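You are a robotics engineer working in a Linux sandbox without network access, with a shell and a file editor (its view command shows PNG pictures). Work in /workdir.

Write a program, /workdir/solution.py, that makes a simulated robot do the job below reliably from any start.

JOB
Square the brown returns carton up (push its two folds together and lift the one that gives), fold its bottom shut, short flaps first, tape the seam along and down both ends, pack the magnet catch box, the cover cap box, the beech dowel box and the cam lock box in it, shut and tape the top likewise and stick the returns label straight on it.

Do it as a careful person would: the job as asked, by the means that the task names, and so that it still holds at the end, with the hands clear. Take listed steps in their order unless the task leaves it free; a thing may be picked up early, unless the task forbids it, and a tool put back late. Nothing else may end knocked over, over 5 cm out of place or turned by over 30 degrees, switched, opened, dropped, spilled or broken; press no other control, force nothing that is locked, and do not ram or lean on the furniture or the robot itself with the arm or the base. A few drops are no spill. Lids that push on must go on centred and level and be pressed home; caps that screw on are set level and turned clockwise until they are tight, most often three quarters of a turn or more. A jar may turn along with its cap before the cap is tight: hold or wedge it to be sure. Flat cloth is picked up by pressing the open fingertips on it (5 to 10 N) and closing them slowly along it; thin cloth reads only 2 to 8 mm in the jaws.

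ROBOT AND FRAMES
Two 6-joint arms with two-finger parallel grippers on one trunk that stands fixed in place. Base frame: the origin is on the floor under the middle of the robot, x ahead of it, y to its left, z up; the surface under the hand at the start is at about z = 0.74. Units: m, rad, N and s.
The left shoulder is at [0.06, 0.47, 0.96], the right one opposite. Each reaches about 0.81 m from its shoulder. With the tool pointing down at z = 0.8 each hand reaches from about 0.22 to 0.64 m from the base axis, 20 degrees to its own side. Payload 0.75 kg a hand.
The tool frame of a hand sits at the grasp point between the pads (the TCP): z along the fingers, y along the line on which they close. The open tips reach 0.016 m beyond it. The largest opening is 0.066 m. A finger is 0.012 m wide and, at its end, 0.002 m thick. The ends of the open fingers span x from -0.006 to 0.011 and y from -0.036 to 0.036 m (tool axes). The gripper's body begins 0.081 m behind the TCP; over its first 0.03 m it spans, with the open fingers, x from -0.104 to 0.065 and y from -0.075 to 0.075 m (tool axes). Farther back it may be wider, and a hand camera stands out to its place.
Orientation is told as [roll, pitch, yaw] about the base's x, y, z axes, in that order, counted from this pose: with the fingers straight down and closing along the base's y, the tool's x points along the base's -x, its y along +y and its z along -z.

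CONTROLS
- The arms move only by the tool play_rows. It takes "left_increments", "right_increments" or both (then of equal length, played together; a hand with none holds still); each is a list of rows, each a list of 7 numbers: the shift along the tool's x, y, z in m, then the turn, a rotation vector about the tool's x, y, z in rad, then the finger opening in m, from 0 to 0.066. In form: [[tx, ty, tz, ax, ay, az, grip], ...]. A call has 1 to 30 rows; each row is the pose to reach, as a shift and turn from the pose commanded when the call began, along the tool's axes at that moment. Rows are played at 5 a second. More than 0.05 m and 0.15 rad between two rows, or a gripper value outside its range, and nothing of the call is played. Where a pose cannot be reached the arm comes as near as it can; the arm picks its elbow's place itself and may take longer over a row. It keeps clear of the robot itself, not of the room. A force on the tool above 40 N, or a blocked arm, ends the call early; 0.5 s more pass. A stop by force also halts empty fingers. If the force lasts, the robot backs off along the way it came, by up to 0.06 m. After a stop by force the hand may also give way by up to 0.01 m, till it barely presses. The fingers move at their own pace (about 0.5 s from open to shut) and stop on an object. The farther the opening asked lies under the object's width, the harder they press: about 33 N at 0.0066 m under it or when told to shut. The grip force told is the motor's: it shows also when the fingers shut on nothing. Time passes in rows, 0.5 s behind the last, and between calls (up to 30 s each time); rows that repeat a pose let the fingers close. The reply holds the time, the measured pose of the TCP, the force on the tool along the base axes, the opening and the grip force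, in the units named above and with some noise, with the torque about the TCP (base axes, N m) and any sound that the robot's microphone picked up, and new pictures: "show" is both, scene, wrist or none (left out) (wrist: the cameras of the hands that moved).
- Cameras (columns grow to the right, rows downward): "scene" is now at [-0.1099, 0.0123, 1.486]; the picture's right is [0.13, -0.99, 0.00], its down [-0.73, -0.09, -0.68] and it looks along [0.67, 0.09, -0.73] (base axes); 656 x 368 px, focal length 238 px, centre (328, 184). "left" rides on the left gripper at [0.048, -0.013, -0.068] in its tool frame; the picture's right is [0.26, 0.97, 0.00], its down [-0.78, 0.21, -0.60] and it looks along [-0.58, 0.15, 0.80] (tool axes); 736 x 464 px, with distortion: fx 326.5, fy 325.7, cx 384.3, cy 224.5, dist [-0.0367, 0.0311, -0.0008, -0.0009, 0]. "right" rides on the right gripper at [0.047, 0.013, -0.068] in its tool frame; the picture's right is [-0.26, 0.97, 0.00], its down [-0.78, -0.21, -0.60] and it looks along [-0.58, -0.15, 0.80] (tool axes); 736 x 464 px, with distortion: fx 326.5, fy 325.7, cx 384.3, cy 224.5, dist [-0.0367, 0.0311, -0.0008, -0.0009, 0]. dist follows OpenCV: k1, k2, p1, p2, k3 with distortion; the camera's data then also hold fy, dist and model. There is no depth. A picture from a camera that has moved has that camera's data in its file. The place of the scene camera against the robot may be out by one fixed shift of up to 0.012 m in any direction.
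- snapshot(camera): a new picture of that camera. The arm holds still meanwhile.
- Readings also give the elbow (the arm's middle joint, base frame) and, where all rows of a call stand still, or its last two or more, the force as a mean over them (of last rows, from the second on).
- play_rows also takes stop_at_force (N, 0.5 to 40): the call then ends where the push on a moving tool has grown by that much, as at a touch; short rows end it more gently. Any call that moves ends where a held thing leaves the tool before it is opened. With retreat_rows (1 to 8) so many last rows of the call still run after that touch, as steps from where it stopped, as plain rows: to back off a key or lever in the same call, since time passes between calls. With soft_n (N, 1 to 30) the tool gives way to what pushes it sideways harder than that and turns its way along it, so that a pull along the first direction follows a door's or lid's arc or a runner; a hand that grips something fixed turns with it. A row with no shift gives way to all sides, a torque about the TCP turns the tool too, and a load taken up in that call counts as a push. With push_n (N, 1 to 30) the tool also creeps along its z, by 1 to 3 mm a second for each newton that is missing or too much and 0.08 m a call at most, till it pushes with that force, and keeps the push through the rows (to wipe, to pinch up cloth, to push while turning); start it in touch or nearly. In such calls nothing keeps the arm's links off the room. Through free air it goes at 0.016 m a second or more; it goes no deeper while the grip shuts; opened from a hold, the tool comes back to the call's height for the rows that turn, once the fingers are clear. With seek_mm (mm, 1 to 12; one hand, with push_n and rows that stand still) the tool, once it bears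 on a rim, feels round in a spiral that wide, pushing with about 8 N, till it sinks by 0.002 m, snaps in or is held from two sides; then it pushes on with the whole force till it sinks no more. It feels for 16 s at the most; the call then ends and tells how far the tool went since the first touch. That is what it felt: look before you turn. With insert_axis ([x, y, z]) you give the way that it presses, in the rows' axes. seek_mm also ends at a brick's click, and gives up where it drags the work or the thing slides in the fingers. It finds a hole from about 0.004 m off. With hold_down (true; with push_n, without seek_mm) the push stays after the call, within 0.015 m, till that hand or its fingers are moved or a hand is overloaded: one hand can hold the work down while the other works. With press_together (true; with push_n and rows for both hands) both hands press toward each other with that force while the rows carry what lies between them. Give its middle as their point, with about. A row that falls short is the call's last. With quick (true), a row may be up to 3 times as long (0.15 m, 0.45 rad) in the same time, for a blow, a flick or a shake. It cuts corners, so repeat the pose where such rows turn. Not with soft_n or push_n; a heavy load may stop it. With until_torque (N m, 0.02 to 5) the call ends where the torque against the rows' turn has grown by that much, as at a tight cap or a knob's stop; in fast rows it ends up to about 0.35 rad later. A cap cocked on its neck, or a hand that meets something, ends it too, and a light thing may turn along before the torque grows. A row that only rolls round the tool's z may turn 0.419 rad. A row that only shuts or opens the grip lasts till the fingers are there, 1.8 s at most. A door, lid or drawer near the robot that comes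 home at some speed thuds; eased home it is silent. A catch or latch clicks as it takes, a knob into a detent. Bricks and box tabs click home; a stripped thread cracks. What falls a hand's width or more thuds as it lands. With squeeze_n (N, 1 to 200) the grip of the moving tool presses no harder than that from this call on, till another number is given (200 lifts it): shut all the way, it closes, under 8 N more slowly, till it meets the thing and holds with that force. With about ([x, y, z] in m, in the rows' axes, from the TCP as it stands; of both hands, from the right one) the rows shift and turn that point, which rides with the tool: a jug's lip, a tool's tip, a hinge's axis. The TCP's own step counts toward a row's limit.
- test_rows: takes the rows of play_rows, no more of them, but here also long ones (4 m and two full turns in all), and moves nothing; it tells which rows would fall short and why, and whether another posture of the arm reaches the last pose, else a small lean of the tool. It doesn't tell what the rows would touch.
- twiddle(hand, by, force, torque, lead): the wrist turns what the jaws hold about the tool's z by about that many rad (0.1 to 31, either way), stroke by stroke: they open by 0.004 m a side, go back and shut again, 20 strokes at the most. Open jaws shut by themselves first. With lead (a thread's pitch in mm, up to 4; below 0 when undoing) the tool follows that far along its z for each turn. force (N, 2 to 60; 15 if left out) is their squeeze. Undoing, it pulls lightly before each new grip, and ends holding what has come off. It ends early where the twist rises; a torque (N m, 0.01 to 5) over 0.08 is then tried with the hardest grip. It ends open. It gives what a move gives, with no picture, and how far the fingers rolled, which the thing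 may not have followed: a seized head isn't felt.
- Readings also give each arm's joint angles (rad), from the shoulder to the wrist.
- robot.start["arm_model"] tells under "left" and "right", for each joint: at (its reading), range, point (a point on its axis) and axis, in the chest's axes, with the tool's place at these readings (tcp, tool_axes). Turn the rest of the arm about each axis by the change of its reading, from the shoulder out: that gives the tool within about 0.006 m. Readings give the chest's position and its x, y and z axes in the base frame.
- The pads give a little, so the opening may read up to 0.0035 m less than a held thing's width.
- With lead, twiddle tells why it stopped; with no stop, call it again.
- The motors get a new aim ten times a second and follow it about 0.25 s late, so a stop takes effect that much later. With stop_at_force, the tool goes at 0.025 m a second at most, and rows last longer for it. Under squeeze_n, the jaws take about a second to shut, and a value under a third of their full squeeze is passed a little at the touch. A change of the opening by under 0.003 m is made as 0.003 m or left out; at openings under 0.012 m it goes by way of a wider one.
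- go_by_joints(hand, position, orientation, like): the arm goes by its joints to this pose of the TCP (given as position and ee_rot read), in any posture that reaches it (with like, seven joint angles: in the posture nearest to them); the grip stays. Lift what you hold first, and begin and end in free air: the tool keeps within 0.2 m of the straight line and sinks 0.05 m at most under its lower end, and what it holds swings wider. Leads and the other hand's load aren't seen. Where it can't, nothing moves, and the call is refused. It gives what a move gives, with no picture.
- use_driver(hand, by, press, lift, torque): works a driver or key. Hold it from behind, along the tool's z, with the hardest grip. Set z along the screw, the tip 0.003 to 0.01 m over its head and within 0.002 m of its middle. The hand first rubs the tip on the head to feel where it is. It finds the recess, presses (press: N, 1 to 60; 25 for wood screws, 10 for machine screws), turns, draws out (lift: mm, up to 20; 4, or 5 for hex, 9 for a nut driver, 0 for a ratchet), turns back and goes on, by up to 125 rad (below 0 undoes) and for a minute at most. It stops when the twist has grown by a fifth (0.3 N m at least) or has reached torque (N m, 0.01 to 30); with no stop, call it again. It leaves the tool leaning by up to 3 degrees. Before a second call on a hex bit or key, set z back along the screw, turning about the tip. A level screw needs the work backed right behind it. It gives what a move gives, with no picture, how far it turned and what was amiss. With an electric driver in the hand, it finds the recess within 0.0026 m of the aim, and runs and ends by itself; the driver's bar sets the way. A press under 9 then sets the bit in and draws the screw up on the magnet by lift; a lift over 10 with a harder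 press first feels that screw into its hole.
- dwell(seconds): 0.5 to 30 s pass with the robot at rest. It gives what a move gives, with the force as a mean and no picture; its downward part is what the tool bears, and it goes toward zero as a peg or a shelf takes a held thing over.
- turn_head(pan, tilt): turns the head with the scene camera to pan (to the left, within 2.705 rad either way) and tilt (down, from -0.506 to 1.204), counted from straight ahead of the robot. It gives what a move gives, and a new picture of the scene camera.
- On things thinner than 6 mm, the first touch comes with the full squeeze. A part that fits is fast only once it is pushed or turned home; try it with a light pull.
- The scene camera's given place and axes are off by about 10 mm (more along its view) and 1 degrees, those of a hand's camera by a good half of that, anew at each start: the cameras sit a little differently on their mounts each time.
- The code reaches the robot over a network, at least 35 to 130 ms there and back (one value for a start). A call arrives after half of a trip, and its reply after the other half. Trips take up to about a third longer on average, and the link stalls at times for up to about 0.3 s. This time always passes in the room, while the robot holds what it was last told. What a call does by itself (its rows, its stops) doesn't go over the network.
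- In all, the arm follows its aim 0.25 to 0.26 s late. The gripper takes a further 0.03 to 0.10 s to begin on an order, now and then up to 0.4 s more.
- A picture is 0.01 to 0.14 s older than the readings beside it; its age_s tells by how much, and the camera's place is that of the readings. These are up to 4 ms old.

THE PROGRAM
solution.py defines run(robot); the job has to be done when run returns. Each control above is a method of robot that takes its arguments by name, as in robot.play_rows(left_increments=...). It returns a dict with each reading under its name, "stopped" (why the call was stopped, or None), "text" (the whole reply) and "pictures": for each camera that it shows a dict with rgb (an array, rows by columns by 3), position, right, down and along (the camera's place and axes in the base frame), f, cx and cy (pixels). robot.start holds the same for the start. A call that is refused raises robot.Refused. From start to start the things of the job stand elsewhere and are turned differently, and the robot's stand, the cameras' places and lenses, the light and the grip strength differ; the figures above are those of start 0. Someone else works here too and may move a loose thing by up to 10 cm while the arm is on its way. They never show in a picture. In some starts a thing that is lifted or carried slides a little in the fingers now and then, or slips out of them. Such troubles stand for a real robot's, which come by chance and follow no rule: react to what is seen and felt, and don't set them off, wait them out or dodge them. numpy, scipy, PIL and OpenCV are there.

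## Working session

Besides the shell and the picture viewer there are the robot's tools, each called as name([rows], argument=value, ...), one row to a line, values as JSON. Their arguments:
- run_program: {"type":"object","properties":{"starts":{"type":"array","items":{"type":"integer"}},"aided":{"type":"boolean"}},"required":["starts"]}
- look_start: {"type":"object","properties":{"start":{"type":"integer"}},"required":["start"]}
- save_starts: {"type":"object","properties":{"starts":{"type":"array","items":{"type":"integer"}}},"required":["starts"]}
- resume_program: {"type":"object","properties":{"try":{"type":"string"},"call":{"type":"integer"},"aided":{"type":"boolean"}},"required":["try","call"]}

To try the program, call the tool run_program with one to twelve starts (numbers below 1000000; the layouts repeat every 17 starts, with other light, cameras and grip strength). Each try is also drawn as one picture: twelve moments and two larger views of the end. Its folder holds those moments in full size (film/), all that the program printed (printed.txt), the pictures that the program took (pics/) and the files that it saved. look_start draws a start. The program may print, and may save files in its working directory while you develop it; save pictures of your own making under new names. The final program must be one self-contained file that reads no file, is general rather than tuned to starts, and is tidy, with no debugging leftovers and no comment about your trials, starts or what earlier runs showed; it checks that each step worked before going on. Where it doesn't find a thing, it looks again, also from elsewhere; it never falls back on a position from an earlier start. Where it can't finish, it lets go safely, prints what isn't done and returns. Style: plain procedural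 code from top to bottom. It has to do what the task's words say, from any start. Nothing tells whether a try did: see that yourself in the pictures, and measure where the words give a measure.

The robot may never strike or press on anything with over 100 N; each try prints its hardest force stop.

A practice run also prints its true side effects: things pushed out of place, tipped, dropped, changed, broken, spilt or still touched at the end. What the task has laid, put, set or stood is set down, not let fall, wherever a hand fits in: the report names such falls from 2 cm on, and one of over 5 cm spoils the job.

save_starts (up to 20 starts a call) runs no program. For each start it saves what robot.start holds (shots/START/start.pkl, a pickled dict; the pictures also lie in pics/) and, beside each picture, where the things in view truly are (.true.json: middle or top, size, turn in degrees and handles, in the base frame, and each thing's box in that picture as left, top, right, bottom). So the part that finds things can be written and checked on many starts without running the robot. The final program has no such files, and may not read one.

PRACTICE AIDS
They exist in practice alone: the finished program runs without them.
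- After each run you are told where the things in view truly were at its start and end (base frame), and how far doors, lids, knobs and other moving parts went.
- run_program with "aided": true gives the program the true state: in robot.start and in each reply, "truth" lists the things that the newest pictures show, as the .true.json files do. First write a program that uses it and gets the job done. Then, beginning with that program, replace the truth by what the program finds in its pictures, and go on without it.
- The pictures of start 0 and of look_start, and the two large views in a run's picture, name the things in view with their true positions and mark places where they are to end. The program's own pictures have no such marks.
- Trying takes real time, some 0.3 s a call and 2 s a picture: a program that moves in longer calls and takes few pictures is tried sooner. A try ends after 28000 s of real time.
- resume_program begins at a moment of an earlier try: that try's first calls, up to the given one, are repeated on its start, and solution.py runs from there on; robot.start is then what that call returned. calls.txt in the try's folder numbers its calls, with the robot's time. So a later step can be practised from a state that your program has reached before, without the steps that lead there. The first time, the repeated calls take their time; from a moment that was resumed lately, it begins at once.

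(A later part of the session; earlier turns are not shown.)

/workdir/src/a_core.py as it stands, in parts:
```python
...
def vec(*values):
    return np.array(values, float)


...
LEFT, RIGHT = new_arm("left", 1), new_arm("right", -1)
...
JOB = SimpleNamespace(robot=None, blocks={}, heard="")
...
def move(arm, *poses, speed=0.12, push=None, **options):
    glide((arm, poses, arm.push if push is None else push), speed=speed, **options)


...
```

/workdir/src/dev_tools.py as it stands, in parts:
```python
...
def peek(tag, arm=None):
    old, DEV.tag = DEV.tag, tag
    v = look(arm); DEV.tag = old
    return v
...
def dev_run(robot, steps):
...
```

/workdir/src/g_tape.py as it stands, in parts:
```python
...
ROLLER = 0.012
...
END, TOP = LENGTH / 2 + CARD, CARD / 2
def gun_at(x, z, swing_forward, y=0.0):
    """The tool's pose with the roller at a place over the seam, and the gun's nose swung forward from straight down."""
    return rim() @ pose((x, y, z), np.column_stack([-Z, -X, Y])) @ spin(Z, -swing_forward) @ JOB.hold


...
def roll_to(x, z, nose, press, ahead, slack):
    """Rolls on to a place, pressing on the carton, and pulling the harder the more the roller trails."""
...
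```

```bash
cd /workdir && cat src/e_fold.py src/g_tape.py src/dev_tools.py
```

```text
# ---------------------------------------------------------------- the carton

# A stand is a frame on the table under the carton's middle, with x along its length, toward the left hand.
LENGTH, WIDTH, CARD, FLAP = 0.21, 0.15, 0.004, 0.076
LONG_WALL, SHORT_WALL = 0.101, 0.094
UPRIGHT, LYING, UPSIDE_DOWN = 0, 90, 180
SEAM_HEADING = 135


def middle_height(roll):
    """The height of the carton's middle as it rests on the table, rolled about its length from upright."""
    up, across = math.cos(math.radians(roll)), abs(math.sin(math.radians(roll)))
    return across * (WIDTH / 2 + CARD) + abs(up) * (LONG_WALL / 2 + (CARD if up > 0 else FLAP))


def carton_at(stand, roll, lift=0.0):
    return stand @ shift(z=middle_height(roll) + lift) @ spin(X, roll)


def front_corner(point, heading, lean):
    """The leaning fingers' pose with the leading corners of their tips at a point."""
    return fingers(point, heading, lean) @ shift(x=0.006)


def break_open(flat, squeeze):
    """Pushes the flat carton's two folds together and lifts the right one, which gives."""
    def left(gap, height):
        return flat @ front_corner((0, LENGTH / 2 + gap, 0.005 + height), -90, 25)

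    def right(gap, height):
        return flat @ front_corner((-0.015, -LENGTH / 2 - WIDTH - gap, 0.006 + height), 90, 30)

    inward = flat[:3, 1]
    LEFT.grip, RIGHT.grip = OPEN, 0.015
    swing(LEFT, left(0.015, 0.08))
    swing(RIGHT, right(0.015, 0.08))
    glide((LEFT, [left(0.008, 0.03), left(0.006, 0)]), (RIGHT, [right(0.010, 0.03), right(0.006, 0)]), speed=0.06)
    glide((LEFT, [left(0, 0)], -3 * Z), (RIGHT, [right(0, 0)], -3 * Z), speed=0.02)
    glide((LEFT, [left(0, 0)] * 4, -4 * Z - 10 * inward), (RIGHT, [right(0, 0)] * 4, -3 * Z + 10 * inward))
    glide((LEFT, [left(0, 0)] * 3), (RIGHT, [right(0, 0.011)] * 3, 10 * inward), speed=0.03)
    glide((LEFT, [left(0, 0)] * 3, -5 * Z - squeeze * inward), (RIGHT, [right(0, 0.011)] * 3, squeeze * inward))
    glide((LEFT, [left(0, 0)]), (RIGHT, [right(-0.005, 0.045)]), speed=0.02)


def fold_grips(flat, angle, tilt, left_lean, right_lean):
    """Both hands' poses at the folds, with the carton opened to an angle and tilted up on its lower right edge."""
    edge = vec(0, -LENGTH / 2, CARD + 0.003)
    left = edge + LENGTH * spin(X, tilt)[:3, 1] + 0.002 * Z
    right = edge - WIDTH * spin(X, tilt - angle)[:3, 1] - 0.015 * X
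    return flat @ front_corner(left, -90, left_lean), flat @ front_corner(right, 90, right_lean)


# The opening angle, the tilt, the two hands' leans, the part of the way to the work place, and the squeeze.
SQUARING = [(18, 0, 25, 30, 0, 19), (35, 0.5, 25, 30, 0.05, 11), (60, 1, 30, 30, 0.55, 6), (85, 1, 42, 30, 1, 4),
            (105, 15, 50, 35, 1, 3), (137, 42, 60, 40, 1, 3.5), (105, 12, 50, 35, 1, 1.5), (90, 0, 44, 30, 1, 0)]


def square_up():
    """Opens the carton and presses it well past square, so that it springs back square."""
    flat = JOB.flat
    break_open(flat, 19)
    goal = on_table(*JOB.place, 10)
    for before, after in zip(SQUARING, SQUARING[1:]):
        grips = [fold_grips(blend(flat, goal, key[4]), *key[:4]) for key in np.linspace(before, after, 5)[1:]]
        along = after[5] * unit(put(grips[-1][0], TIP * Z) - put(grips[-1][1], TIP * Z))
        glide((LEFT, [grip[0] for grip in grips], -along), (RIGHT, [grip[1] for grip in grips], along), speed=0.06)
        if after[0] > 130:
            peek("over")  #D
            take(JOB.robot.dwell(seconds=5))
        if after[0] > 89: peek("phi%d" % after[0])  #D
    away = [shift(*(0.02 * arm.side * goal[:3, 1] + 0.01 * Z)) @ arm.goal for arm in ARMS]
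    glide(*((arm, [T]) for arm, T in zip(ARMS, away)), speed=0.05)
    glide((LEFT, [shift(y=0.03, z=0.15) @ away[0]]), (RIGHT, [raised(away[1], 0.06)]), speed=0.2)
    JOB.stand, JOB.roll = goal @ spin(Z, 90), LYING


def clasp(arm, carton, spot, bearing, tilt, twirl):
    """The open fingertips on the short wall at the arm's end, the hand tilted off the wall's normal toward a bearing."""
    normal, toward = arm.side * X, spin(X, bearing)[:3, 2]
    sine, cosine = math.sin(math.radians(tilt)), math.cos(math.radians(tilt))
    rocked = math.copysign(0.006, tilt) * (toward * (1 - cosine) + normal * sine)
    z, x = -normal * cosine - toward * sine, toward * cosine - normal * sine
    tips = normal * (LENGTH / 2 + CARD) + spot + rocked
    return carton @ pose(tips, np.column_stack([x, np.cross(z, x), z])) @ spin(Z, twirl) @ shift(z=-TIP)


def both(plans, part, squeeze=0.0, along=X, speed=0.08):
    """Takes both hands through a part of their plans, pressing toward each other."""
    glide(*((arm, plan[part], -squeeze * arm.side * along) for arm, plan in zip(ARMS, plans)), speed=speed)


def carry(way, grips, squeeze):
    """Takes the carton between both hands by its short walls, in one of the grips, through a list of poses."""
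    first, last = way[0][:3, 0], way[-1][:3, 0]
    plans = []
    for arm in ARMS:
        options = [[clasp(arm, carton, *grip) for carton in way] for grip in grips]
        options = [[pose(0.025 * arm.side * first) @ poses[0], *[poses[0]] * 3, *poses, *[poses[-1]] * 3,
                    pose(0.02 * arm.side * last) @ poses[-1], pose(0.025 * arm.side * last + 0.04 * Z) @ poses[-1]]
                   for poses in options]
        plan, posture = choose(arm, options, obstacles("carton"), "turn the carton")
        set_grip(arm, OPEN)
        go_above(arm, plan[0], posture, 1.0)
        plans.append(plan)
    both(plans, slice(0, 1), speed=0.12)
    both(plans, slice(1, 2), speed=0.03)
    both(plans, slice(2, 5), squeeze, first)
    peek("clasp")  #D
    both(plans, slice(5, -6), squeeze, last)
    peek("turned")  #D
    both(plans, slice(-6, -5), squeeze, last, 0.03)
    both(plans, slice(-5, -2))
    both(plans, slice(-2, None), speed=0.06)
    for arm in ARMS:
        withdraw(arm, 1.02)


def turn_carton(stand, roll):
    """Lifts the carton and sets it down on a stand after a quarter turn about its length."""
    parts = np.linspace(0, 1, 13)
    way = [carton_at(blend(JOB.stand, stand, part), JOB.roll + (roll - JOB.roll) * part, 0.015) for part in parts]
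    way = [carton_at(JOB.stand, JOB.roll), *way, carton_at(stand, roll)]
    up = sum(spin(X, -each)[:3, 2] for each in (JOB.roll, roll))
    carry(way, [(up * (0, 0.035, 0.005), offset - (JOB.roll + roll) / 2, 7, twirl)
                for offset in (45, -45, 30, -30, 0) for twirl in (180, 0)], 8)
    JOB.stand, JOB.roll = stand, roll


def swivel_carton(stand):
    """Slides the standing carton round on the table."""
    way = [carton_at(blend(JOB.stand, stand, part), JOB.roll) for part in np.linspace(0, 1, 9)]
    up = spin(X, -JOB.roll)[:3, 2]
    carry(way, [(0.03 * up, -JOB.roll, tilt, twirl) for tilt in (40, 50, 30) for twirl in (180, 0)], 3)
    JOB.stand = stand


def rim():
    """The frame amid the hinges of the long flaps that are uppermost."""
    return JOB.stand @ shift(z=middle_height(JOB.roll) + LONG_WALL / 2)


def hinge(arm, long):
    """The frame of the hinge on the arm's side, with x outward and z up."""
    if long:
        return rim() @ spin(Z, -90 * arm.side) @ shift(x=(WIDTH + CARD) / 2)
    return rim() @ spin(Z, 90 - 90 * arm.side) @ shift((LENGTH + CARD) / 2, 0, (SHORT_WALL - LONG_WALL) / 2)


def on_flap(frame, angle, radius, skew, lean, roll, gap=0.0):
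    """The fingertips on the outer face of a flap folded in by an angle."""
    return frame @ fingers(put(spin(Y, -angle), (CARD + gap, 0, radius)), 180 + skew, lean, roll)

# ---------------------------------------------------------------- taping

# The gun's frame lies amid its roller, with x along the handle toward the nose and y toward the blade and the roll.
ROLLER = 0.012
GUN_LOW, GUN_HIGH = vec(-0.295, -0.012, -0.029), vec(0.012, 0.118, 0.029)
GUN_GRIP = fingers((-0.182, 0.037, -0.008), 0, -3, 180)
END, TOP = LENGTH / 2 + CARD, CARD / 2


def gun_at(x, z, swing_forward, y=0.0):
    """The tool's pose with the roller at a place over the seam, and the gun's nose swung forward from straight down."""
    return rim() @ pose((x, y, z), np.column_stack([-Z, -X, Y])) @ spin(Z, -swing_forward) @ JOB.hold


def roller_place():
    return put(inverse(rim()) @ RIGHT.pose, RIGHT.point)


def roll_to(x, z, nose, press, ahead, slack):
    """Rolls on to a place, pressing on the carton, and pulling the harder the more the roller trails."""
    tape = JOB.tape
    for _ in range(5):
        goal = vec(x, 0, z) + tape.offset
        push = rim()[:3, :3] @ (press + tape.pull * ahead + tape.aside * Y)
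        move(RIGHT, gun_at(goal[0], goal[2], nose), push=push, speed=0.04)
        off = roller_place() - goal
        log("  R", fmt(goal - tape.offset, 1000, 0), "off", fmt(off, 1000), "pull %.1f aside %.1f" % (tape.pull, tape.aside), "w%.1f" % (RIGHT.width * 1000), "e5 %.0f" % (1000 * (postures_as_read(RIGHT, RIGHT.sent) - RIGHT.q)[5]), JOB.heard[-4:]); JOB.heard = ""  #D
        tape.pull = np.clip(tape.pull - 300 * (off @ ahead), -2, 8)
        tape.aside = np.clip(tape.aside - 250 * off[1], -5, 5)
        if off @ ahead > -slack:
            return off
    raise Trouble("the tape gun is stuck")

# ---------------------------------------------------------------- development only
import pickle, time, base64, zlib, traceback
DEV = SimpleNamespace(calls=0, truth=[], n=0, log=None, tag="", clock=0.0, quiet=False, rows=[], names=[])
def log(*a):
    if DEV.log is None: DEV.log = open("log.txt", "w")
    print(*a, file=DEV.log, flush=True)
class Counted:
    def __init__(s, robot): s._r = robot
    def __getattr__(s, name):
        a = getattr(s._r, name)
        if name in ("start", "Refused"): return a
        def call(**kw):
            r = a(**kw)
            DEV.calls += 1
            if isinstance(r, dict):
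                if r.get("truth") and name == "snapshot": DEV.truth = r["truth"]
                DEV.clock = r.get("clock", DEV.clock)
            return r
        return call
def fmt(v, k=1, d=1): return "[" + " ".join("%.*f" % (d, x * k) for x in v) + "]"
def trace(arms, reply):
    extra = [l for l in reply["text"].split("\n") if l and not l.startswith(("left", "right", "clock", "chest", "head", "stops so", "truth", "pictures"))]
    for arm in arms:
        e = twist_of(pose(-arm.goal[:3, 3]) @ arm.pose @ inverse(pose((0, 0, 0), arm.goal[:3, :3])))
        log("    %d %s p%s e%s r%s f%s w%.1f q%s" % (DEV.calls, arm.name[0], fmt(put(arm.pose, TIP * Z), 1, 3), fmt(e[:3], 1000), fmt(np.degrees(e[3:])), fmt(arm.force, 1, 0), arm.width * 1000, fmt(arm.q, 1, 1)))
        c = postures_as_read(arm, arm.sent) if postures(arm, pose(arm.error[6:9]) @ arm.sent) else arm.q
        DEV.rows.append((DEV.calls, arm.name, arm.q, arm.aim, c, arm.force, arm.torque, arm.drag.copy(), arm.push.copy(), arm.load))
    if extra or reply["stopped"]: log("    !!", reply["stopped"], "|".join(extra)[:700])
def angles(tr):
    K, phi, flaps = true_carton()
    where = "" if K is None else "K%s x%s z%s" % (fmt(K[:3, 3], 1, 3), fmt(K[:3, 0], 1, 2), fmt(K[:3, 2], 1, 2))
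    return "%s phi=%.1f " % (where, phi) + " ".join("%s=%.0f" % kv for kv in sorted(flaps.items()) if abs(kv[1]) > 1.5)
def keep(view, name):
    DEV.n += 1
    file = "v%03d%s_%s" % (DEV.n, name[0], DEV.tag)
    with open(file + ".pkl", "wb") as f:
        v = dict(vars(view)); v["rgb"] = view.rgb.astype(np.uint8)
        pickle.dump({"view": v, "pic": v, "truth": DEV.truth, "arms": [dict(vars(a)) for a in ARMS], "job": {k: x for k, x in vars(JOB).items() if k != "robot"}}, f)
    log(" ", file, "t=%.0f" % DEV.clock, angles(DEV.truth) if name == "scene" else "")
def peek(tag, arm=None):
    old, DEV.tag = DEV.tag, tag
    v = look(arm); DEV.tag = old
    return v
def true(name):
    for t in DEV.truth:
        if t["name"] in (name, ("brown returns carton " + name).strip()): return t
def true_carton():
    """Tube frame (x to the left wall, y to the back wall, z to the top), wall angle, flap angles."""
    w = true("left wall") or true("right wall")
    phi = w["now"] if w else (180 - true("back wall")["now"] if true("back wall") else 90)
    s = vec(-math.cos(math.radians(phi)), math.sin(math.radians(phi)), 0); n = vec(s[1], -s[0], 0)
    mid = {"front": (-0.075 * s, -Y, 0.0505), "back": (0.075 * s, Y, 0.0505), "left": (0.105 * X, n, 0.047), "right": (-0.105 * X, -n, 0.047)}
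    A, B, flaps = [], [], {}
    for k, (c, out, h) in mid.items():
        t = true("" if k == "front" else k + " wall")
        if t and "centre" in t: A.append(c + 0.002 * out); B.append(t["centre"])
        for e, sg in (("top", 1), ("bottom", -1)):
            t = true("%s %s flap" % (k, e))
            if t:
                p = c + 0.002 * out + sg * h * Z; f = math.radians(t["now"]); flaps[k[0] + e[0]] = t["now"]
                A += [p, p + 0.038 * (sg * math.cos(f) * Z - math.sin(f) * out)]; B += [t["pivot"], t["centre"]]
    if len(A) < 4: return None, phi, flaps
    A, B = np.array(A), np.array(B, float)
    u, _, vt = np.linalg.svd((B - B.mean(0)).T @ (A - A.mean(0))); R = u @ np.diag([1, 1, np.linalg.det(u @ vt)]) @ vt
    return pose(B.mean(0) - R @ A.mean(0), R), phi, flaps
def true_flat():
    K, phi, _ = true_carton()
    c = put(K, 0.075 * vec(math.cos(math.radians(phi)), -math.sin(math.radians(phi)), 0))
    return on_table(c[0], c[1], yaw_of(K) - 90)
def checkpoint(name):
    DEV.tag = name
    log("==", name, "call", DEV.calls, "t=%.0f" % DEV.clock, "real %.0f" % (time.time() - DEV.t0))
    with open("ck_%s.pkl" % name, "wb") as f:
        pickle.dump({"name": name, "calls": DEV.calls, "arms": [dict(vars(a)) for a in ARMS], "job": {k: v for k, v in vars(JOB).items() if k != "robot"}}, f)
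def dev_run(robot, steps):
    DEV.t0 = time.time()
    robot = Counted(robot)
    names = [s.__name__ for s in steps]
    if RESUME:
        ck = pickle.loads(zlib.decompress(base64.b64decode(RESUME)))
        for a, d in zip(ARMS, ck["arms"]): vars(a).update(d)
        vars(JOB).update(ck["job"]); JOB.robot = robot; DEV.calls = ck["calls"]
        steps = steps[names.index(FIRST or ck["name"]):]
    else:
        begin(robot)
    try:
        for s in steps:
            checkpoint(s.__name__)
            s()
            if s.__name__ == LAST: break
        checkpoint("end")
    except Exception:
        log(traceback.format_exc()); print(traceback.format_exc()[-600:])
    with open("rows.pkl", "wb") as f: pickle.dump(DEV.rows, f)
def spy(arm, eye, target, low=0.79):
    best = None
    for h in range(0, 360, 15):
        T = aiming(arm, np.array(eye, float), target, h) @ np.eye(4)
        for roll in range(0, 360, 15):
            T = aiming(arm, np.array(eye, float), target, h); room, q = best_posture(arm, [T])
            z = min(put(T, p)[2] for p in ((0, 0.04, 0.016), (0, -0.04, 0.016), (0, 0.075, -0.09), (0, -0.075, -0.09), (-0.104, 0, -0.12), (0, 0, -0.2)))
            if z > low and room > 0.05 and (best is None or min(room, 0.3) + z > best[0]): best = (min(room, 0.3) + z, T, q)
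            break
    if best is None: raise Trouble("no spy pose")
    swing(arm, best[1], best[2])
def true_stand():
    K, phi, _ = true_carton()
    x = K[:3, 0] if JOB.stand[:3, 0] @ K[:3, 0] > 0 else -K[:3, 0]
    return on_table(K[0, 3], K[1, 3], math.degrees(math.atan2(x[1], x[0])))
def true_things():
    JOB.blocks = getattr(JOB, "blocks", {})
    for name, key, top in (("label feeder", "feeder", 0.076), ("returns board", "board", 0.046), ("red tape gun", "gun", 0.058)):
        t = true(name)
        if t: s = t["size"]; JOB.blocks[key] = block(on_table(*t["centre"][:2], t["yaw"]), (-s[0] / 2, -s[1] / 2, 0), (s[0] / 2, s[1] / 2, top))
```

```bash
cd /workdir && for f in y3 y5 y4 z3 z4 z5; do echo "## $f"; cat dev/$f.py; done; cat dev/build.py dev/lib.py dev/lg
```

```text
## y3
def stand_up():
    peek("s"); JOB.stand = true_stand()
    turn_carton(on_table(*JOB.place, 100), UPSIDE_DOWN); peek("stood")
def swivel():
    peek("s"); JOB.stand = true_stand()
    swivel_carton(on_table(*JOB.place, 135)); park(LEFT, RIGHT); peek("swivelled")
def run(robot): dev_run(robot, [calibrate, stand_up, swivel])
## y5
exec_y4 = None
def pair(long, angles, radius, stances, grip):
    plans = []
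    for arm in ARMS:
        H = hinge(arm, long)
        options = [[on_flap(H, 0, radius, *s, 0.02)] + [on_flap(H, a, radius, *s) for a in angles] for s in stances]
        plan, posture = choose(arm, options, obstacles(), "fold"); plans.append(plan); log(stances[[o is plan for o in options].index(True)])
        set_grip(arm, grip); go_above(arm, plan[0], posture, rim()[2, 3] + 0.1)
    both(plans, slice(0, 1)); both(plans, slice(1, 2), speed=0.03)
    return plans
def short_flaps():
    peek("s"); JOB.stand = true_stand()
    pair(False, range(0, 136, 15), 0.045, [(0, 20, 90), (0, 20, -90)], 0.0)
    rolls = [90 if (inverse(hinge(a, False)) @ a.goal)[:3, 0] @ on_flap(np.eye(4), 0, 0, 0, 20, 90)[:3, 0] > 0 else -90 for a in ARMS]
    def go(*A): glide(*((a, [on_flap(hinge(a, False), x, 0.045, 0, np.interp(x, (90, 135, 180), (20, 10, -5)), r) for x in A]) for a, r in zip(ARMS, rolls)), speed=0.04)
    go(*range(15, 136, 15)); peek("135"); go(120, 100, 80, 60); peek("free")
    go(80, 100, 120, 135); take(JOB.robot.dwell(seconds=25)); peek("135"); go(120, 100, 80, 65); peek("free25")
    go(80, 100, 120, 135, 150); peek("150"); go(165); peek("165"); take(JOB.robot.dwell(seconds=5)); go(150, 135, 120, 100, 80); peek("free")
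    for arm in ARMS: withdraw(arm, 1.03)
    park(LEFT, RIGHT); peek("free"); take(JOB.robot.dwell(seconds=25)); peek("later")
def run(robot): dev_run(robot, [calibrate, short_flaps])
## y4
def pair(long, angles, radius, stances, grip):
    plans = []
    for arm in ARMS:
        H = hinge(arm, long)
        options = [[on_flap(H, 0, radius, *s, 0.02)] + [on_flap(H, a, radius, *s) for a in angles] for s in stances]
        others = hand_blocks(plans[0][-1]) + hand_blocks(plans[0][-3]) if plans else []
        plan, posture = choose(arm, options, obstacles() + others, "fold"); plans.append(plan); log(stances[[o is plan for o in options].index(True)])
        set_grip(arm, grip); go_above(arm, plan[0], posture, rim()[2, 3] + 0.1)
    both(plans, slice(0, 1)); both(plans, slice(1, 2), speed=0.03)
    return plans
def long_flaps():
    peek("s"); JOB.stand = true_stand(); JOB.gun = gun_true()
    A = list(range(0, 121, 15))
    plans = pair(True, A, 0.04, [(skew, lean, roll) for lean in (40, 50) for skew in (0, 30, -30, 45, -45) for roll in (180, 90, -90)], 0.0)
    for k in range(2, 10):
        both(plans, slice(k, k + 1), speed=0.04); peek("a%d" % A[k - 1])
        if k == 4 and max(true_carton()[2].get(f, 0) for f in ("fb", "bb")) < 15: raise Trouble("jam")
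    take(JOB.robot.dwell(seconds=5)); peek("dw")
    glide(*((arm, plan[8:3:-1]) for arm, plan in zip(ARMS, plans)), speed=0.04); peek("b45")
    for arm in ARMS: withdraw(arm, 1.03)
    park(LEFT, RIGHT); peek("free")
def hold():
    peek("s"); JOB.stand = true_stand(); R = rim()
    opts = [[R @ fingers((0.085, 0, z), h, lean, roll) for z in (0.07, 0.004)] for h, lean, roll in [(180, l, r) for l in (7, 15, 25) for r in (180, 0)]]
    plan, q = choose(LEFT, opts, obstacles(), "hold")
    set_grip(LEFT, OPEN); swing(LEFT, plan[0], q); move(LEFT, plan[1], speed=0.04); peek("down")
    move(LEFT, *[plan[1]] * 3, push=-6 * Z); peek("held")
def gun_true():
    t = true("red tape gun")
    return pose(t["centre"]) @ spin(Z, t["yaw"]) @ shift(0.0343 + 0.1074, 0.008 - 0.0624)
def take_gun():
    G = JOB.gun
    JOB.hold = fingers((-0.075 - 0.1074, 0.0369, -0.008), 0, 10)
    T = G @ JOB.hold
    set_grip(RIGHT, 0.05); swing(RIGHT, T @ shift(z=-0.06)); move(RIGHT, T, speed=0.06)
    set_grip(RIGHT, 0.0)
    JOB.hold = inverse(G) @ RIGHT.pose; JOB.hold[1, 3] = 0.0369
    RIGHT.load = (0.24, put(inverse(JOB.hold), (-0.1, 0.05, 0)))
    move(RIGHT, shift(z=0.25) @ T, speed=0.1); peek("up", RIGHT); peek("up")
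def run(robot): dev_run(robot, [calibrate, long_flaps, hold, take_gun])
## z3
def gun_true():
    t = true("red tape gun")
    return pose(t["centre"]) @ spin(Z, t["yaw"]) @ shift(0.0343 + 0.1074, 0.008 - 0.0624)
def hold():
    RIGHT.point = LEFT.point = np.zeros(3); JOB.heard = ""
    peek("s"); JOB.stand = true_stand(); R = rim()
    opts = [[R @ fingers((0.085, 0, z), 180, 6, 180) for z in (0.07, 0.004)]]
    plan, q = choose(LEFT, opts, obstacles(), "hold")
    set_grip(LEFT, OPEN); swing(LEFT, plan[0], q); move(LEFT, plan[1], speed=0.04)
    move(LEFT, *[plan[1]] * 3, push=-10 * Z); peek("held"); JOB.stand = true_stand()
def take_gun():
    for twist in (0, 4, -4, 8, -8, 12, -12):
        G = JOB.gun @ shift(-0.182, 0.037) @ spin(Z, twist) @ shift(0.182, -0.037); T = G @ GUN_GRIP
        room, q = best_posture(RIGHT, [raised(T, 0.06), T])
        if room > 0.04: break
    log(twist, room, q)
    set_grip(RIGHT, 0.05); swing(RIGHT, raised(T, 0.06), q); move(RIGHT, T, speed=0.06); settle(RIGHT)
    set_grip(RIGHT, 0.0); take(JOB.robot.dwell(seconds=1)); log(RIGHT.width); set_grip(RIGHT, 0.032); set_grip(RIGHT, 0.0); take(JOB.robot.dwell(seconds=0.5)); log(RIGHT.width)
    JOB.hold = inverse(G) @ RIGHT.pose; JOB.hold[1, 3] = 0.037; RIGHT.point = inverse(JOB.hold)[:3, 3]
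    RIGHT.load = (0.24, put(inverse(JOB.hold), (-0.1, 0.05, 0)))
    RIGHT.held = put(inverse(JOB.hold), corners(GUN_LOW, GUN_HIGH, 3)); JOB.blocks.pop("gun", 0)
    peek("low", RIGHT); move(RIGHT, shift(z=0.03) @ T, speed=0.04); move(RIGHT, shift(z=0.25) @ T, speed=0.1); peek("up", RIGHT); peek("up"); log(true("red tape gun"))
    JOB.blocks["carton"] = block(JOB.stand, (-0.109, -0.079, 0), (0.109, 0.079, 0.18))
    way = [gun_at(-0.14, z, 10) for z in (0.04, 0, -0.045)] + [gun_at(-0.109, 0.014, 5), gun_at(-0.05, 0.014, 0), gun_at(0, 0.014, 0), gun_at(0.05, 0.014, 0), gun_at(0.1, 0.014, -10), gun_at(0.11, 0.014, -40), gun_at(0.121, -0.05, -55)]
    s, q = merit(RIGHT, way, FURNITURE); log(s, q)
    swing(RIGHT, way[0], q); move(RIGHT, *way[1:3], speed=0.06); settle(RIGHT); peek("near"); peek("near", RIGHT)
def rl(tag):
    G = inverse(rim()) @ RIGHT.pose @ inverse(JOB.hold)
    e5 = (postures_as_read(RIGHT, RIGHT.sent) - RIGHT.q)[5]
    log("  R", tag, fmt(G[:3, 3], 1000), "a=%.1f" % math.degrees(math.atan2(G[0, 0], -G[2, 0])), "w%.1f" % (RIGHT.width * 1000), "e5 %.0f" % (e5 * 1000), JOB.heard[-4:]); h = "rip" in JOB.heard; JOB.heard = ""; return h
def wall_a():
    t = JOB.stand[:3, 0]
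    for f in (1, 2, 3, 4, 5, 6, 7):
        move(RIGHT, gun_at(-0.117, -0.05, 15), push=0 * t, speed=0.03)
        move(RIGHT, RIGHT.goal, push=f * t); rl(f)
        move(RIGHT, gun_at(-0.117, -0.032, 15), speed=0.03)
        if rl("up"): break
        move(RIGHT, RIGHT.goal, push=0 * t)
    peek("stuck")
def top():
    move(LEFT, *[LEFT.goal] * 2, push=0 * Z); move(LEFT, shift(0, 0.06, 0.06) @ LEFT.goal, speed=0.05); peek("s")
    spy(LEFT, put(rim(), (0.13, -0.19, 0.05)), put(rim(), (0.09, 0, 0))); peek("side", LEFT)
    for x in (-0.01, 0.015, 0.04, 0.065, 0.085, 0.098): roll_to(x, TOP, 0, -5, 7, 0.005)
    peek("side", LEFT); peek("s")
def run(robot): dev_run(robot, [calibrate, hold, take_gun, wall_a])
## z4
def true_hold():
    peek("s"); t = true("red tape gun")
    if not t: return log("no gun")
    G = RIGHT.pose @ inverse(JOB.hold); d = put(inverse(G), t["centre"]) - put(inverse(G), t["handles"][0])
    droop = math.degrees(math.atan2(-d[2], d[0])); log("droop", droop)
    JOB.hold = shift(-0.182) @ spin(Y, -droop) @ shift(0.182) @ JOB.hold; RIGHT.point = inverse(JOB.hold)[:3, 3]
def corner_a():
    JOB.hold = shift(-0.182) @ spin(Y, -4) @ shift(0.182) @ JOB.hold; RIGHT.point = inverse(JOB.hold)[:3, 3]
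    JOB.tape = SimpleNamespace(offset=0.007 * X, pull=2.0, aside=0.0)
    a, top = -END - ROLLER, TOP + ROLLER
    roll_to(a, -0.018, 13, 4.3 * X, Z, 0.008)
    roll_to(a, -0.002, 10, 4 * X, Z, 0.003); peek("edge")
    roll_to(a + 0.002, 0.010, 15, 3.5 * X, Z, 0.003)
    roll_to(a + 0.008, top + 0.006, 20, 2.5 * X, Z, 0.002); peek("over")
    JOB.tape.pull = 2.0; JOB.tape.offset = 0.003 * X
    roll_to(-0.095, top + 0.008, 20, 0 * Z, X, 0.005); peek("over")
    off = roll_to(-0.092, top + 0.003, 20, -7 * Z, X, 0.006)
    JOB.tape.offset[2] = off[2] + 0.003
    for x in (-0.07, -0.045): roll_to(x, top, 15, -7 * Z, X, 0.006)
    peek("top")
def top():
    top = TOP + ROLLER
    move(LEFT, *[LEFT.goal] * 2, push=0 * Z); move(LEFT, shift(0, 0.06, 0.06) @ LEFT.goal, speed=0.05); peek("s")
    spy(LEFT, put(rim(), (0.10, -0.19, 0.07)), put(rim(), (0.04, 0, 0))); peek("side", LEFT)
    for x in (-0.015, 0.01, 0.035, 0.06, 0.08, 0.095): roll_to(x, top, 10, -7 * Z, X, 0.005)
    peek("side", LEFT); peek("s")
def run(robot): dev_run(robot, [calibrate, corner_a, top])
## z5
def top():
    top = TOP + ROLLER; JOB.tape.offset = vec(0.003, 0, 0.003); JOB.tape.pull = 0.5
    move(LEFT, *[LEFT.goal] * 2, push=0 * Z); move(LEFT, raised(LEFT.goal, 0.03), speed=0.05); move(LEFT, shift(0.04, 0.1, 0.06) @ LEFT.goal); 
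    R = rim()
    opts = [[R @ fingers((0.05, -0.057, z), 110, 27, 180) for z in (0.04, 0.005)]]
    plan, q = choose(LEFT, opts, FURNITURE, "hold")
    swing(LEFT, plan[0], q); move(LEFT, plan[1], speed=0.04); move(LEFT, *[plan[1]] * 3, push=-14 * Z); peek("held")
    for x in (-0.02, 0.01, 0.04, 0.07): roll_to(x, top, -10, -6 * Z, X, 0.008)
    roll_to(0.09, top, -20, -5 * Z, X, 0.008); roll_to(0.095, top, -42, -4 * Z, X, 0.008); peek("held"); peek("held", LEFT)
def wall_b():
    top, b = TOP + ROLLER, END + ROLLER
    roll_to(0.102, top, -55, -4 * Z, X, 0.008)
    roll_to(0.114, top - 0.003, -60, vec(-1.5, 0, -3), X, 0.008); peek("b")
    JOB.tape.pull = 0.5
    roll_to(b, 0.0, -60, vec(-3, 0, 0), -Z, 0.008)
    for z in (-0.015, -0.03, -0.048): roll_to(b, z, -62, vec(-4, 0, 0), -Z, 0.006)
    peek("b"); peek("b", LEFT)
def cut():
    b = END + ROLLER
    for a in (-52, -44, -38, -32, -26, -20):
        roll_to(b, -0.048, a, vec(-3, 0, 0), -Z, 0.02); peek("c%d" % -a)
    move(RIGHT, gun_at(b + 0.02, -0.048, -30), push=0 * Z, speed=0.03); peek("off")
    move(RIGHT, gun_at(b + 0.05, -0.03, -30), speed=0.03); peek("off"); peek("off", LEFT)
def run(robot): dev_run(robot, [calibrate, top, wall_b, cut])
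"""build.py exp.py [-r ck.pkl] [-f first] [-l last]: dev build;  build.py --final: the clean program"""
import argparse,glob,pickle,base64,zlib,re
a=argparse.ArgumentParser();a.add_argument('exp',nargs='?');a.add_argument('-r');a.add_argument('-f');a.add_argument('-l');a.add_argument('--final',action='store_true');a.add_argument('-o',default='/workdir/solution.py')
a=a.parse_args()
parts=[f for f in sorted(glob.glob('/workdir/src/?_*.py'))]
s=''.join(open(f).read() for f in parts)
if a.final:
    s=''.join(l for l in s.splitlines(True) if not l.rstrip().endswith('#D'))
    s=re.sub(r'\n{4,}','\n\n\n',s).rstrip()+'\n'
else:
    ck=''
    if a.r:
        b=open(a.r,'rb').read();ck=base64.b64encode(zlib.compress(b)).decode();print('resume',a.r.split('/')[-2],'call',pickle.loads(b)['calls'])
    s+=open('/workdir/src/dev_tools.py').read()+'RESUME, FIRST, LAST = %r, %r, %r\n'%(ck,a.f,a.l)
    s+=open(a.exp).read() if a.exp else 'def run(robot): dev_run(robot, [s for s, _ in STEPS])\n'
compile(s,'solution.py','exec');open(a.o,'w').write(s)
"""exec this to get the program's functions offline"""
import glob,pickle,sys
exec(''.join(open(f).read() for f in sorted(glob.glob('/workdir/src/?_*.py')))+open('/workdir/src/dev_tools.py').read())
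DEV.log=sys.stdout
def load(f,state=True):
    d=pickle.load(open(f,'rb'))
    if state:
        for a,x in zip(ARMS,d['arms']): vars(a).update(x)
        vars(JOB).update(d['job']);DEV.truth=d.get('truth',[])
    if 'view' in d:
        v=SimpleNamespace(**d['view']);v.rgb=v.rgb.astype('float32');return v
#!/bin/bash
# lg run [from-step] [width]
sed -n "/^== ${2:-.}/,\$p" /workdir/runs/$1*/log.txt | cut -c1-${3:-150}
```

```bash
cd /workdir && ls runs/052_start3 runs/052_start3/film | head -70; dev/lg 052 top 140 | grep -v "^    [0-9]\|None heard"; cat dev/mont.py; cat dev/lay.py | head -40
```

```text
runs/052_start3:
calls.txt
ck_cut.pkl
ck_top.pkl
ck_wall_b.pkl
film
film.png
log.txt
pics
printed.txt
rows.pkl
solution.py
v001s_held.pkl
v002s_held.pkl
v003l_held.pkl
v004s_b.pkl
v005s_b.pkl
v006l_b.pkl
v007s_c52.pkl

runs/052_start3/film:
00_326s.png
01_336s.png
02_336s.png
03_347s.png
04_359s.png
05_359s.png
06_362s.png
07_362s.png
08_369s.png
09_370s.png
10_370s.png
11_375s.png
== top call 231 t=0 real 0
   choose left hold 1.0
  v001s_held t=347 K[0.389 -0.053 0.866] x[-0.70 0.72 -0.00] z[0.00 -0.00 -1.00] phi=88.1 bb=90 fb=90 ft=2 lb=93
  R [-20 0 14] off [-0.2 0.8 -2.6] pull 0.5 aside -0.9 w23.0 e5 -24  rip
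  R [10 0 14] off [-1.1 0.7 -1.3] pull 0.6 aside -1.1 w22.8 e5 -17  rip
  R [40 0 14] off [-1.1 -0.7 -1.4] pull 0.9 aside -1.3 w21.6 e5 7  rip
  R [70 0 14] off [0.2 -1.7 -1.0] pull 1.2 aside -1.1 w21.6 e5 -2  rip
  R [90 0 14] off [1.0 -0.9 -1.2] pull 1.1 aside -0.6 w21.6 e5 17  rip
  R [95 0 14] off [1.2 1.6 -1.9] pull 0.8 aside -0.4 w21.6 e5 13 
  v002s_held t=359 K[0.388 -0.054 0.866] x[-0.70 0.71 -0.00] z[0.00 -0.00 -1.00] phi=88.1 bb=90 fb=90 ft=3 lb=93
  v003l_held t=359 
== wall_b call 246 t=359 real 44
  R [102 0 14] off [1.1 -0.1 -4.0] pull 0.5 aside -0.8 w21.6 e5 21 
  R [114 0 11] off [1.7 1.6 -7.3] pull 0.1 aside -0.8 w21.6 e5 -12 
  v004s_b t=362 K[0.388 -0.054 0.866] x[-0.70 0.71 0.00] z[0.00 0.00 -1.00] phi=88.1 bb=90 fb=90 ft=3 lb=93
  R [121 0 0] off [-5.4 -1.0 3.4] pull 0.5 aside -1.1 w21.6 e5 -23 
  R [121 0 -15] off [-5.2 -3.2 18.6] pull 1.5 aside -0.9 w21.6 e5 18 
  R [121 0 -15] off [2.6 -2.0 6.6] pull 7.1 aside -0.1 w22.6 e5 58 
  R [121 0 -15] off [4.0 -1.6 2.9] pull 8.0 aside 0.4 w22.6 e5 62 
  R [121 0 -30] off [11.4 0.7 3.1] pull 8.0 aside 0.8 w24.0 e5 74 
  R [121 0 -48] off [16.5 1.0 4.3] pull 8.0 aside 0.6 w25.6 e5 88 
  v005s_b t=368 K[0.388 -0.055 0.866] x[-0.70 0.71 -0.00] z[0.00 -0.00 -1.00] phi=88.1 bb=90 fb=90 ft=3 lb=93
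  v006l_b t=368 
== cut call 257 t=368 real 60
  R [121 0 -48] off [25.0 2.0 11.2] pull 8.0 aside 0.4 w25.8 e5 50 
  v007s_c52 t=370 K[0.388 -0.056 0.866] x[-0.70 0.72 -0.00] z[0.00 -0.00 -1.00] phi=88.2 bb=90 fb=90 ft=3 lb=93
  R [121 0 -48] off [21.9 -1.6 24.1] pull 8.0 aside -0.1 w24.8 e5 43 
  R [121 0 -48] off [21.8 -1.1 23.2] pull 8.0 aside 0.2 w24.6 e5 40 
  R [121 0 -48] off [20.7 -1.7 23.4] pull 8.0 aside 0.5 w24.6 e5 40 
  R [121 0 -48] off [21.1 -1.8 24.2] pull 8.0 aside 0.9 w24.6 e5 38 
  R [121 0 -48] off [20.4 -1.4 23.8] pull 8.0 aside 1.4 w24.6 e5 38 
Traceback (most recent call last):
  File "solution.py", line 1006, in dev_run
    s()
    ~^^
  File "solution.py", line 1053, in cut
    roll_to(b, -0.048, a, vec(-3, 0, 0), -Z, 0.02); peek("c%d" % -a)
    ~~~~~~~^^^^^^^^^^^^^^^^^^^^^^^^^^^^^^^^^^^^^^^
  File "solution.py", line 916, in roll_to
    raise Trouble("the tape gun is stuck")
<run_path>.Trouble: the tape gun is stuck

import sys,pickle,numpy as np,cv2
from PIL import Image
def load(f):
    if f.endswith('.pkl'): return pickle.load(open(f,'rb'))['pic']['rgb']
    return np.array(Image.open(f).convert('RGB'))
def mont(files,cols=2,scale=1.0,out='dev/v.png',flip=False,crop=None):
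    ims=[]
    for f in files:
        im=load(f).copy()
        if crop and im.shape[1]==656: im=im[crop[1]:crop[3],crop[0]:crop[2]]
        if flip and im.shape[1]==736: im=im[::-1,::-1].copy()
        im=cv2.resize(im,None,fx=scale,fy=scale,interpolation=cv2.INTER_AREA if scale<1 else cv2.INTER_CUBIC)
        cv2.putText(im,f.split('/')[-1][:-4],(4,16),0,0.5,(255,255,0),1,cv2.LINE_AA)
        ims.append(im)
    H=max(i.shape[0] for i in ims);W=max(i.shape[1] for i in ims)
    ims=[np.pad(i,((0,H-i.shape[0]),(0,W-i.shape[1]),(0,0))) for i in ims]
    while len(ims)%cols: ims.append(np.zeros_like(ims[0]))
    Image.fromarray(np.vstack([np.hstack(ims[i:i+cols]) for i in range(0,len(ims),cols)])).save(out)
if __name__=='__main__':
    import argparse
    a=argparse.ArgumentParser();a.add_argument('files',nargs='+');a.add_argument('-c',type=int,default=2);a.add_argument('-s',type=float,default=1.0);a.add_argument('-o',default='dev/v.png');a.add_argument('-f',action='store_true');a.add_argument('-k',type=int,nargs=4)
    a=a.parse_args();mont(a.files,a.c,a.s,a.o,a.f,a.k)
import json,glob,pickle,numpy as np,cv2
from PIL import Image
def T(s):
    out={}
    for f in glob.glob(f'/workdir/shots/{s}/pics/*.true.json'):
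        for t in json.load(open(f))['things']: out[t['name']]=t
    return out
def carton(t):
    w=t['brown returns carton left wall'];ax=-np.array(w['axis']);yaw=np.degrees(np.arctan2(ax[1],ax[0]))
    c=np.array(w['centre'][:2])-0.03*np.array([-ax[1],ax[0]])
    return c,yaw
if __name__=='__main__':
  ims=[]
  for s in range(17):
    t=T(s);im=np.full((190,360,3),255,'uint8')
    px=lambda p:(int(180-p[1]*280),int(190-(p[0]-0.1)*280))
    def rect(c,yaw,x0,x1,y0,y1,col):
        a=np.radians(yaw);R=np.array([[np.cos(a),-np.sin(a)],[np.sin(a),np.cos(a)]])
        cv2.polylines(im,[np.array([px(c[:2]+R@np.array(p)) for p in ((x0,y0),(x1,y0),(x1,y1),(x0,y1))])],True,col,1)
    c,yaw=carton(t);rect(c,yaw,-.1265,.1265,-.255,.105,(160,90,20));rect(c,yaw,-.05,.05,-.105,.105,(160,90,20))
    row=[s,c.round(3),round(yaw)]
    for n,v in t.items():
        if n.startswith('brown') or 'size' not in v:continue
        z=v['size'];rect(np.array(v['centre']),v['yaw'],-z[0]/2,z[0]/2,-z[1]/2,z[1]/2,(0,0,200))
        if n in('returns board','returns label','red tape gun'):row+=[n.split()[-1],v['centre'][:2],round(v['yaw'])]
    cv2.line(im,px((.195,1)),px((.195,-1)),(0,0,0));cv2.line(im,px((.1,0)),px((.8,0)),(200,200,200));cv2.putText(im,str(s),(2,14),0,.5,(0,0,0));im[0]=0;im[:,0]=0
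    ims.append(im);print(*row)
  ims+=[ims[0]*0]*3
  Image.fromarray(np.vstack([np.hstack(ims[i:i+4]) for i in range(0,20,4)])).save('dev/v.png')
```

```bash
cd /workdir && python3 dev/mont.py runs/052_start3/v003l_held.pkl runs/052_start3/v006l_b.pkl -c 2 -s 1.0 -o dev/v.png && python3 dev/mont.py runs/052_start3/v002s_held.pkl runs/052_start3/v004s_b.pkl runs/052_start3/v005s_b.pkl runs/052_start3/v007s_c52.pkl -c 2 -s 3 -k 200 70 440 220 -o dev/v2.png
```

```text
(no output)
```

View /workdir/dev/v.png

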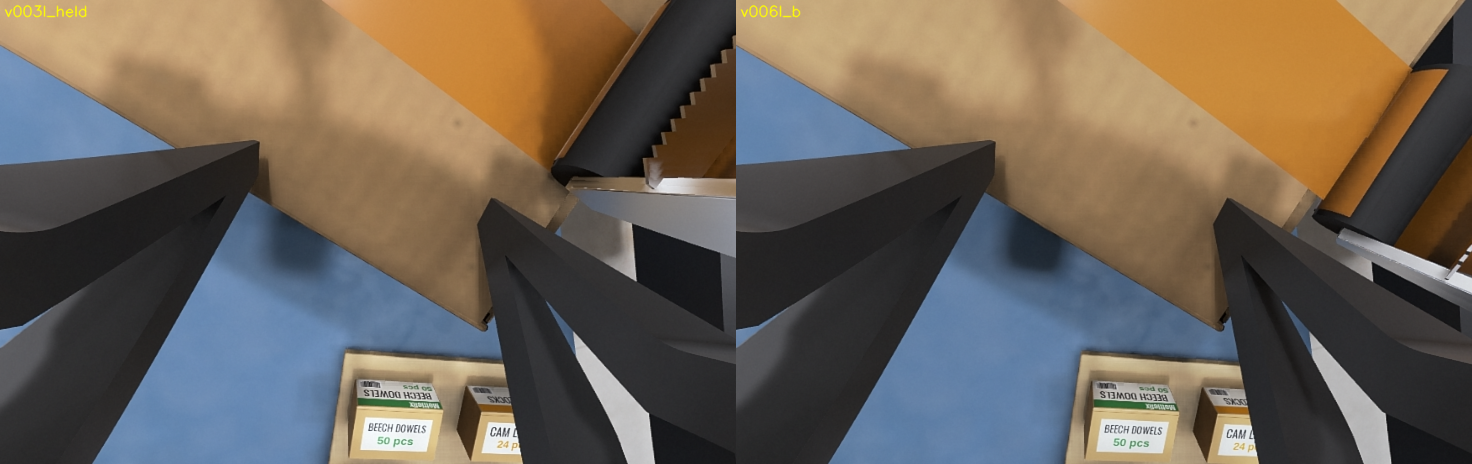

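View /workdir/dev/v2.png

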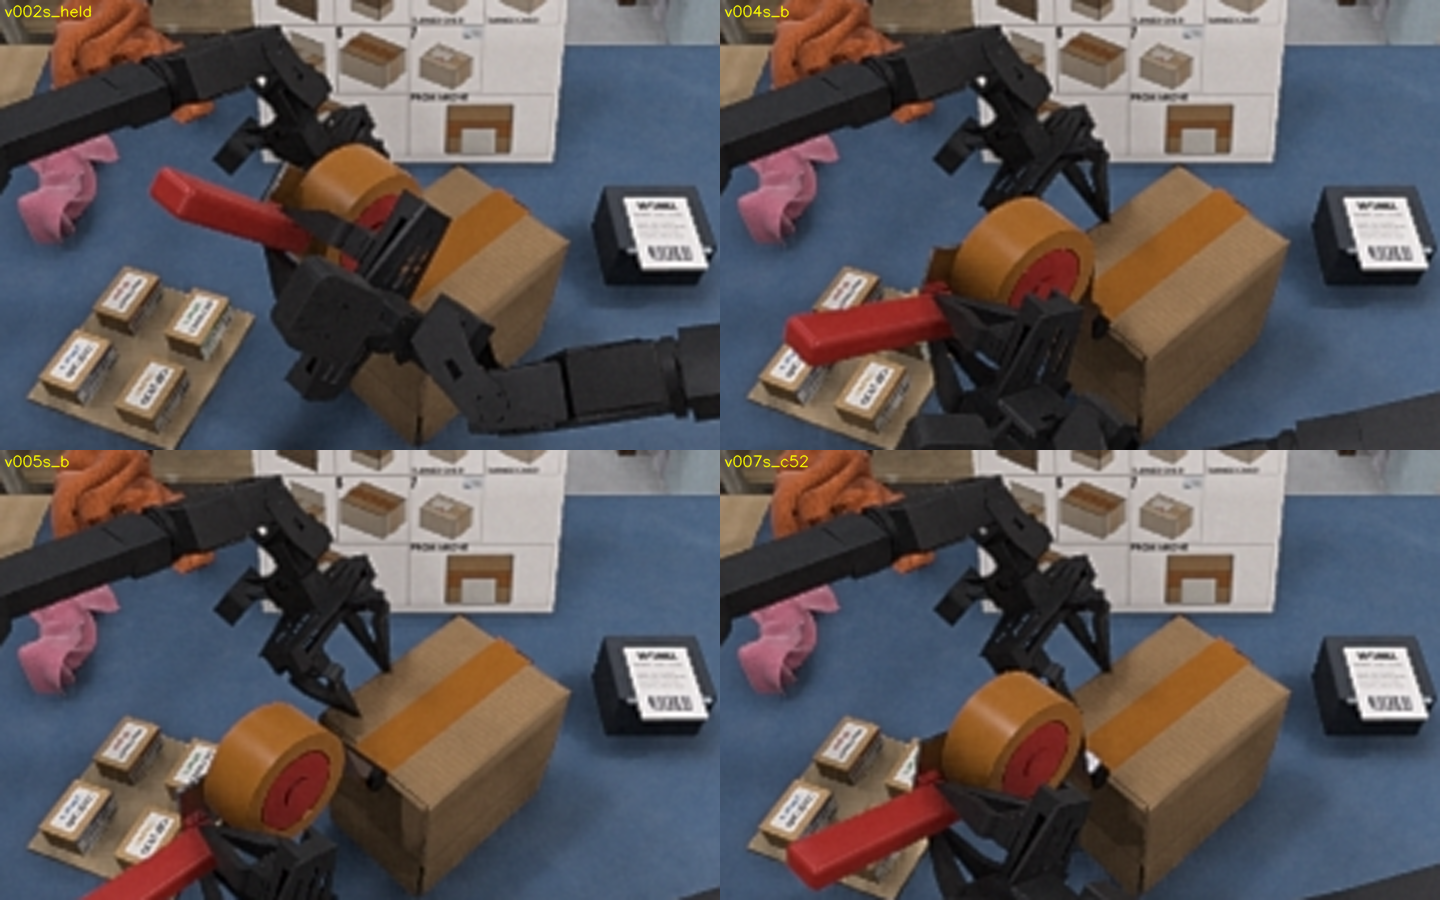

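```bash
cd /workdir && cat > dev/z6.py <<'EOF'
def wall_b():
    top, b = TOP + ROLLER, END + ROLLER
    roll_to(0.103, top, -48, -3 * Z, X, 0.008)
    roll_to(0.115, top + 0.002, -55, 0 * Z, X, 0.004)
    roll_to(0.130, top, -60, 0 * Z, X, 0.004); peek("out", LEFT)
    JOB.tape.pull = 0.3; JOB.tape.offset = vec(0, 0, 0)
    roll_to(0.130, 0.0, -62, 0 * Z, -Z, 0.004)
    roll_to(0.128, -0.012, -62, 0 * Z, -Z, 0.004); peek("down", LEFT)
    roll_to(b, -0.014, -62, -2.5 * X, -Z, 0.006); peek("in", LEFT)
    for z in (-0.03, -0.048): roll_to(b, z, -62, -2.5 * X, -Z, 0.006)
    peek("b"); peek("b", LEFT)
def cut():
    b = END + ROLLER
    for a in (-52, -44, -38, -32, -26, -20):
        roll_to(b, -0.048, a, vec(-2, 0, 0), -Z, 0.02); peek("c%d" % -a)
    move(RIGHT, gun_at(b + 0.02, -0.048, -30), push=0 * Z, speed=0.03); peek("off")
    move(RIGHT, gun_at(b + 0.05, -0.03, -30), speed=0.03); peek("off"); peek("off", LEFT)
def run(robot): dev_run(robot, [calibrate, wall_b, cut])
EOF
python3 dev/build.py dev/z6.py -r runs/052_start3/ck_wall_b.pkl
```

```text
resume 052_start3 call 246
```

resume_program(try="052_start3", call=246, aided=true)

```text
start 3: the program ran to its end; ended at 382 s after 31 calls; force stops 0; side effects: returns back bottom is still touched; returns gun is still touched; picture: runs/053_start3/film.png
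truly, at the start (base frame, m): brown returns carton middle [0.41, 0.005, 0.742], turned -90.0 degrees; magnet catch box middle [0.447, 0.315, 0.767], turned 159.0 degrees; brown returns carton inside top [0.365, 0.005, 0.818], turned -90.0 degrees; cover cap box middle [0.35, 0.353, 0.767], turned 159.0 degrees; beech dowel box middle [0.412, 0.225, 0.767], turned 159.0 degrees; cam lock box middle [0.315, 0.263, 0.767], turned 159.0 degrees; returns label middle [0.514, -0.335, 0.815], turned -90.0 degrees; returns board middle [0.381, 0.289, 0.744], turned 159.0 degrees; brown returns carton back bottom flap middle [0.321, -0.145, 0.751], turned to 0.0 degrees (shut 90.0, open 0.0); brown returns carton front bottom flap middle [0.321, 0.005, 0.742], turned to 0.0 degrees (shut 90.0, open 0.0); brown returns carton back wall middle [0.41, -0.145, 0.751], turned to 178.0 degrees (shut 90.0, open 0.0); brown returns carton left bottom flap middle [0.325, 0.035, 0.748], turned to 0.0 degrees (shut 90.0, open 0.0); brown returns carton left wall middle [0.41, 0.035, 0.748], turned to 2.0 degrees (shut 90.0, open 0.0); brown returns carton back top flap middle [0.499, -0.145, 0.751], turned to 0.0 degrees (shut 90.0, open 0.0); brown returns carton front top flap middle [0.499, 0.005, 0.742], turned to 0.0 degrees (shut 90.0, open 0.0); brown returns carton left top flap middle [0.495, 0.035, 0.748], turned to 0.0 degrees (shut 90.0, open 0.0)
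truly, at the end (base frame, m): brown returns carton middle [0.331, -0.107, 0.866], turned -46.0 degrees; magnet catch box middle [0.447, 0.315, 0.767], turned 159.0 degrees; brown returns carton inside top [0.386, -0.053, 0.911], turned -46.0 degrees; cover cap box middle [0.35, 0.353, 0.767], turned 159.0 degrees; beech dowel box middle [0.412, 0.225, 0.767], turned 159.0 degrees; cam lock box middle [0.315, 0.263, 0.767], turned 159.0 degrees; returns label middle [0.514, -0.335, 0.815], turned -90.0 degrees; brown returns carton back bottom flap middle [0.417, -0.03, 0.917], turned to 90.4 degrees (shut 90.0, open 0.0); red tape gun middle [0.252, 0.087, 1.031], turned -49.0 degrees; brown returns carton left bottom flap middle [0.339, -0.006, 0.911], turned to 93.0 degrees (shut 90.0, open 0.0); brown returns carton back wall middle [0.444, -0.003, 0.866], turned to 91.9 degrees (shut 90.0, open 0.0); brown returns carton left wall middle [0.313, 0.022, 0.866], turned to 88.1 degrees (shut 90.0, open 0.0); brown returns carton front bottom flap middle [0.358, -0.08, 0.917], turned to 90.4 degrees (shut 90.0, open 0.0); brown returns carton front top flap middle [0.332, -0.105, 0.778], turned to 2.9 degrees (shut 90.0, open 0.0); returns board middle [0.381, 0.289, 0.744], turned 159.0 degrees; label feeder middle [0.54, -0.335, 0.777], turned -90.0 degrees
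truly, parts that move: brown returns carton back bottom flap turns from 90 (shut) to 0 (open) degrees: 0 at the start, 0 to 90.5 on the way, 90.4 at the end; brown returns carton front bottom flap turns from 90 (shut) to 0 (open) degrees: 0 at the start, 0 to 90.4 on the way, 90.4 at the end; brown returns carton back wall turns from 90 (shut) to 0 (open) degrees: 178 at the start, 91.9 to 178 on the way, 91.9 at the end; brown returns carton left bottom flap turns from 90 (shut) to 0 (open) degrees: 0 at the start, 0 to 93 on the way, 93 at the end; brown returns carton left wall turns from 90 (shut) to 0 (open) degrees: 2 at the start, 2 to 88.1 on the way, 88.1 at the end; brown returns carton back top flap turns from 90 (shut) to 0 (open) degrees: 0 at the start, 0 to 0 on the way, 0 at the end; brown returns carton front top flap turns from 90 (shut) to 0 (open) degrees: 0 at the start, 0 to 2.9 on the way, 2.9 at the end; brown returns carton left top flap turns from 90 (shut) to 0 (open) degrees: 0 at the start, 0 to 0 on the way, 0 at the end
```

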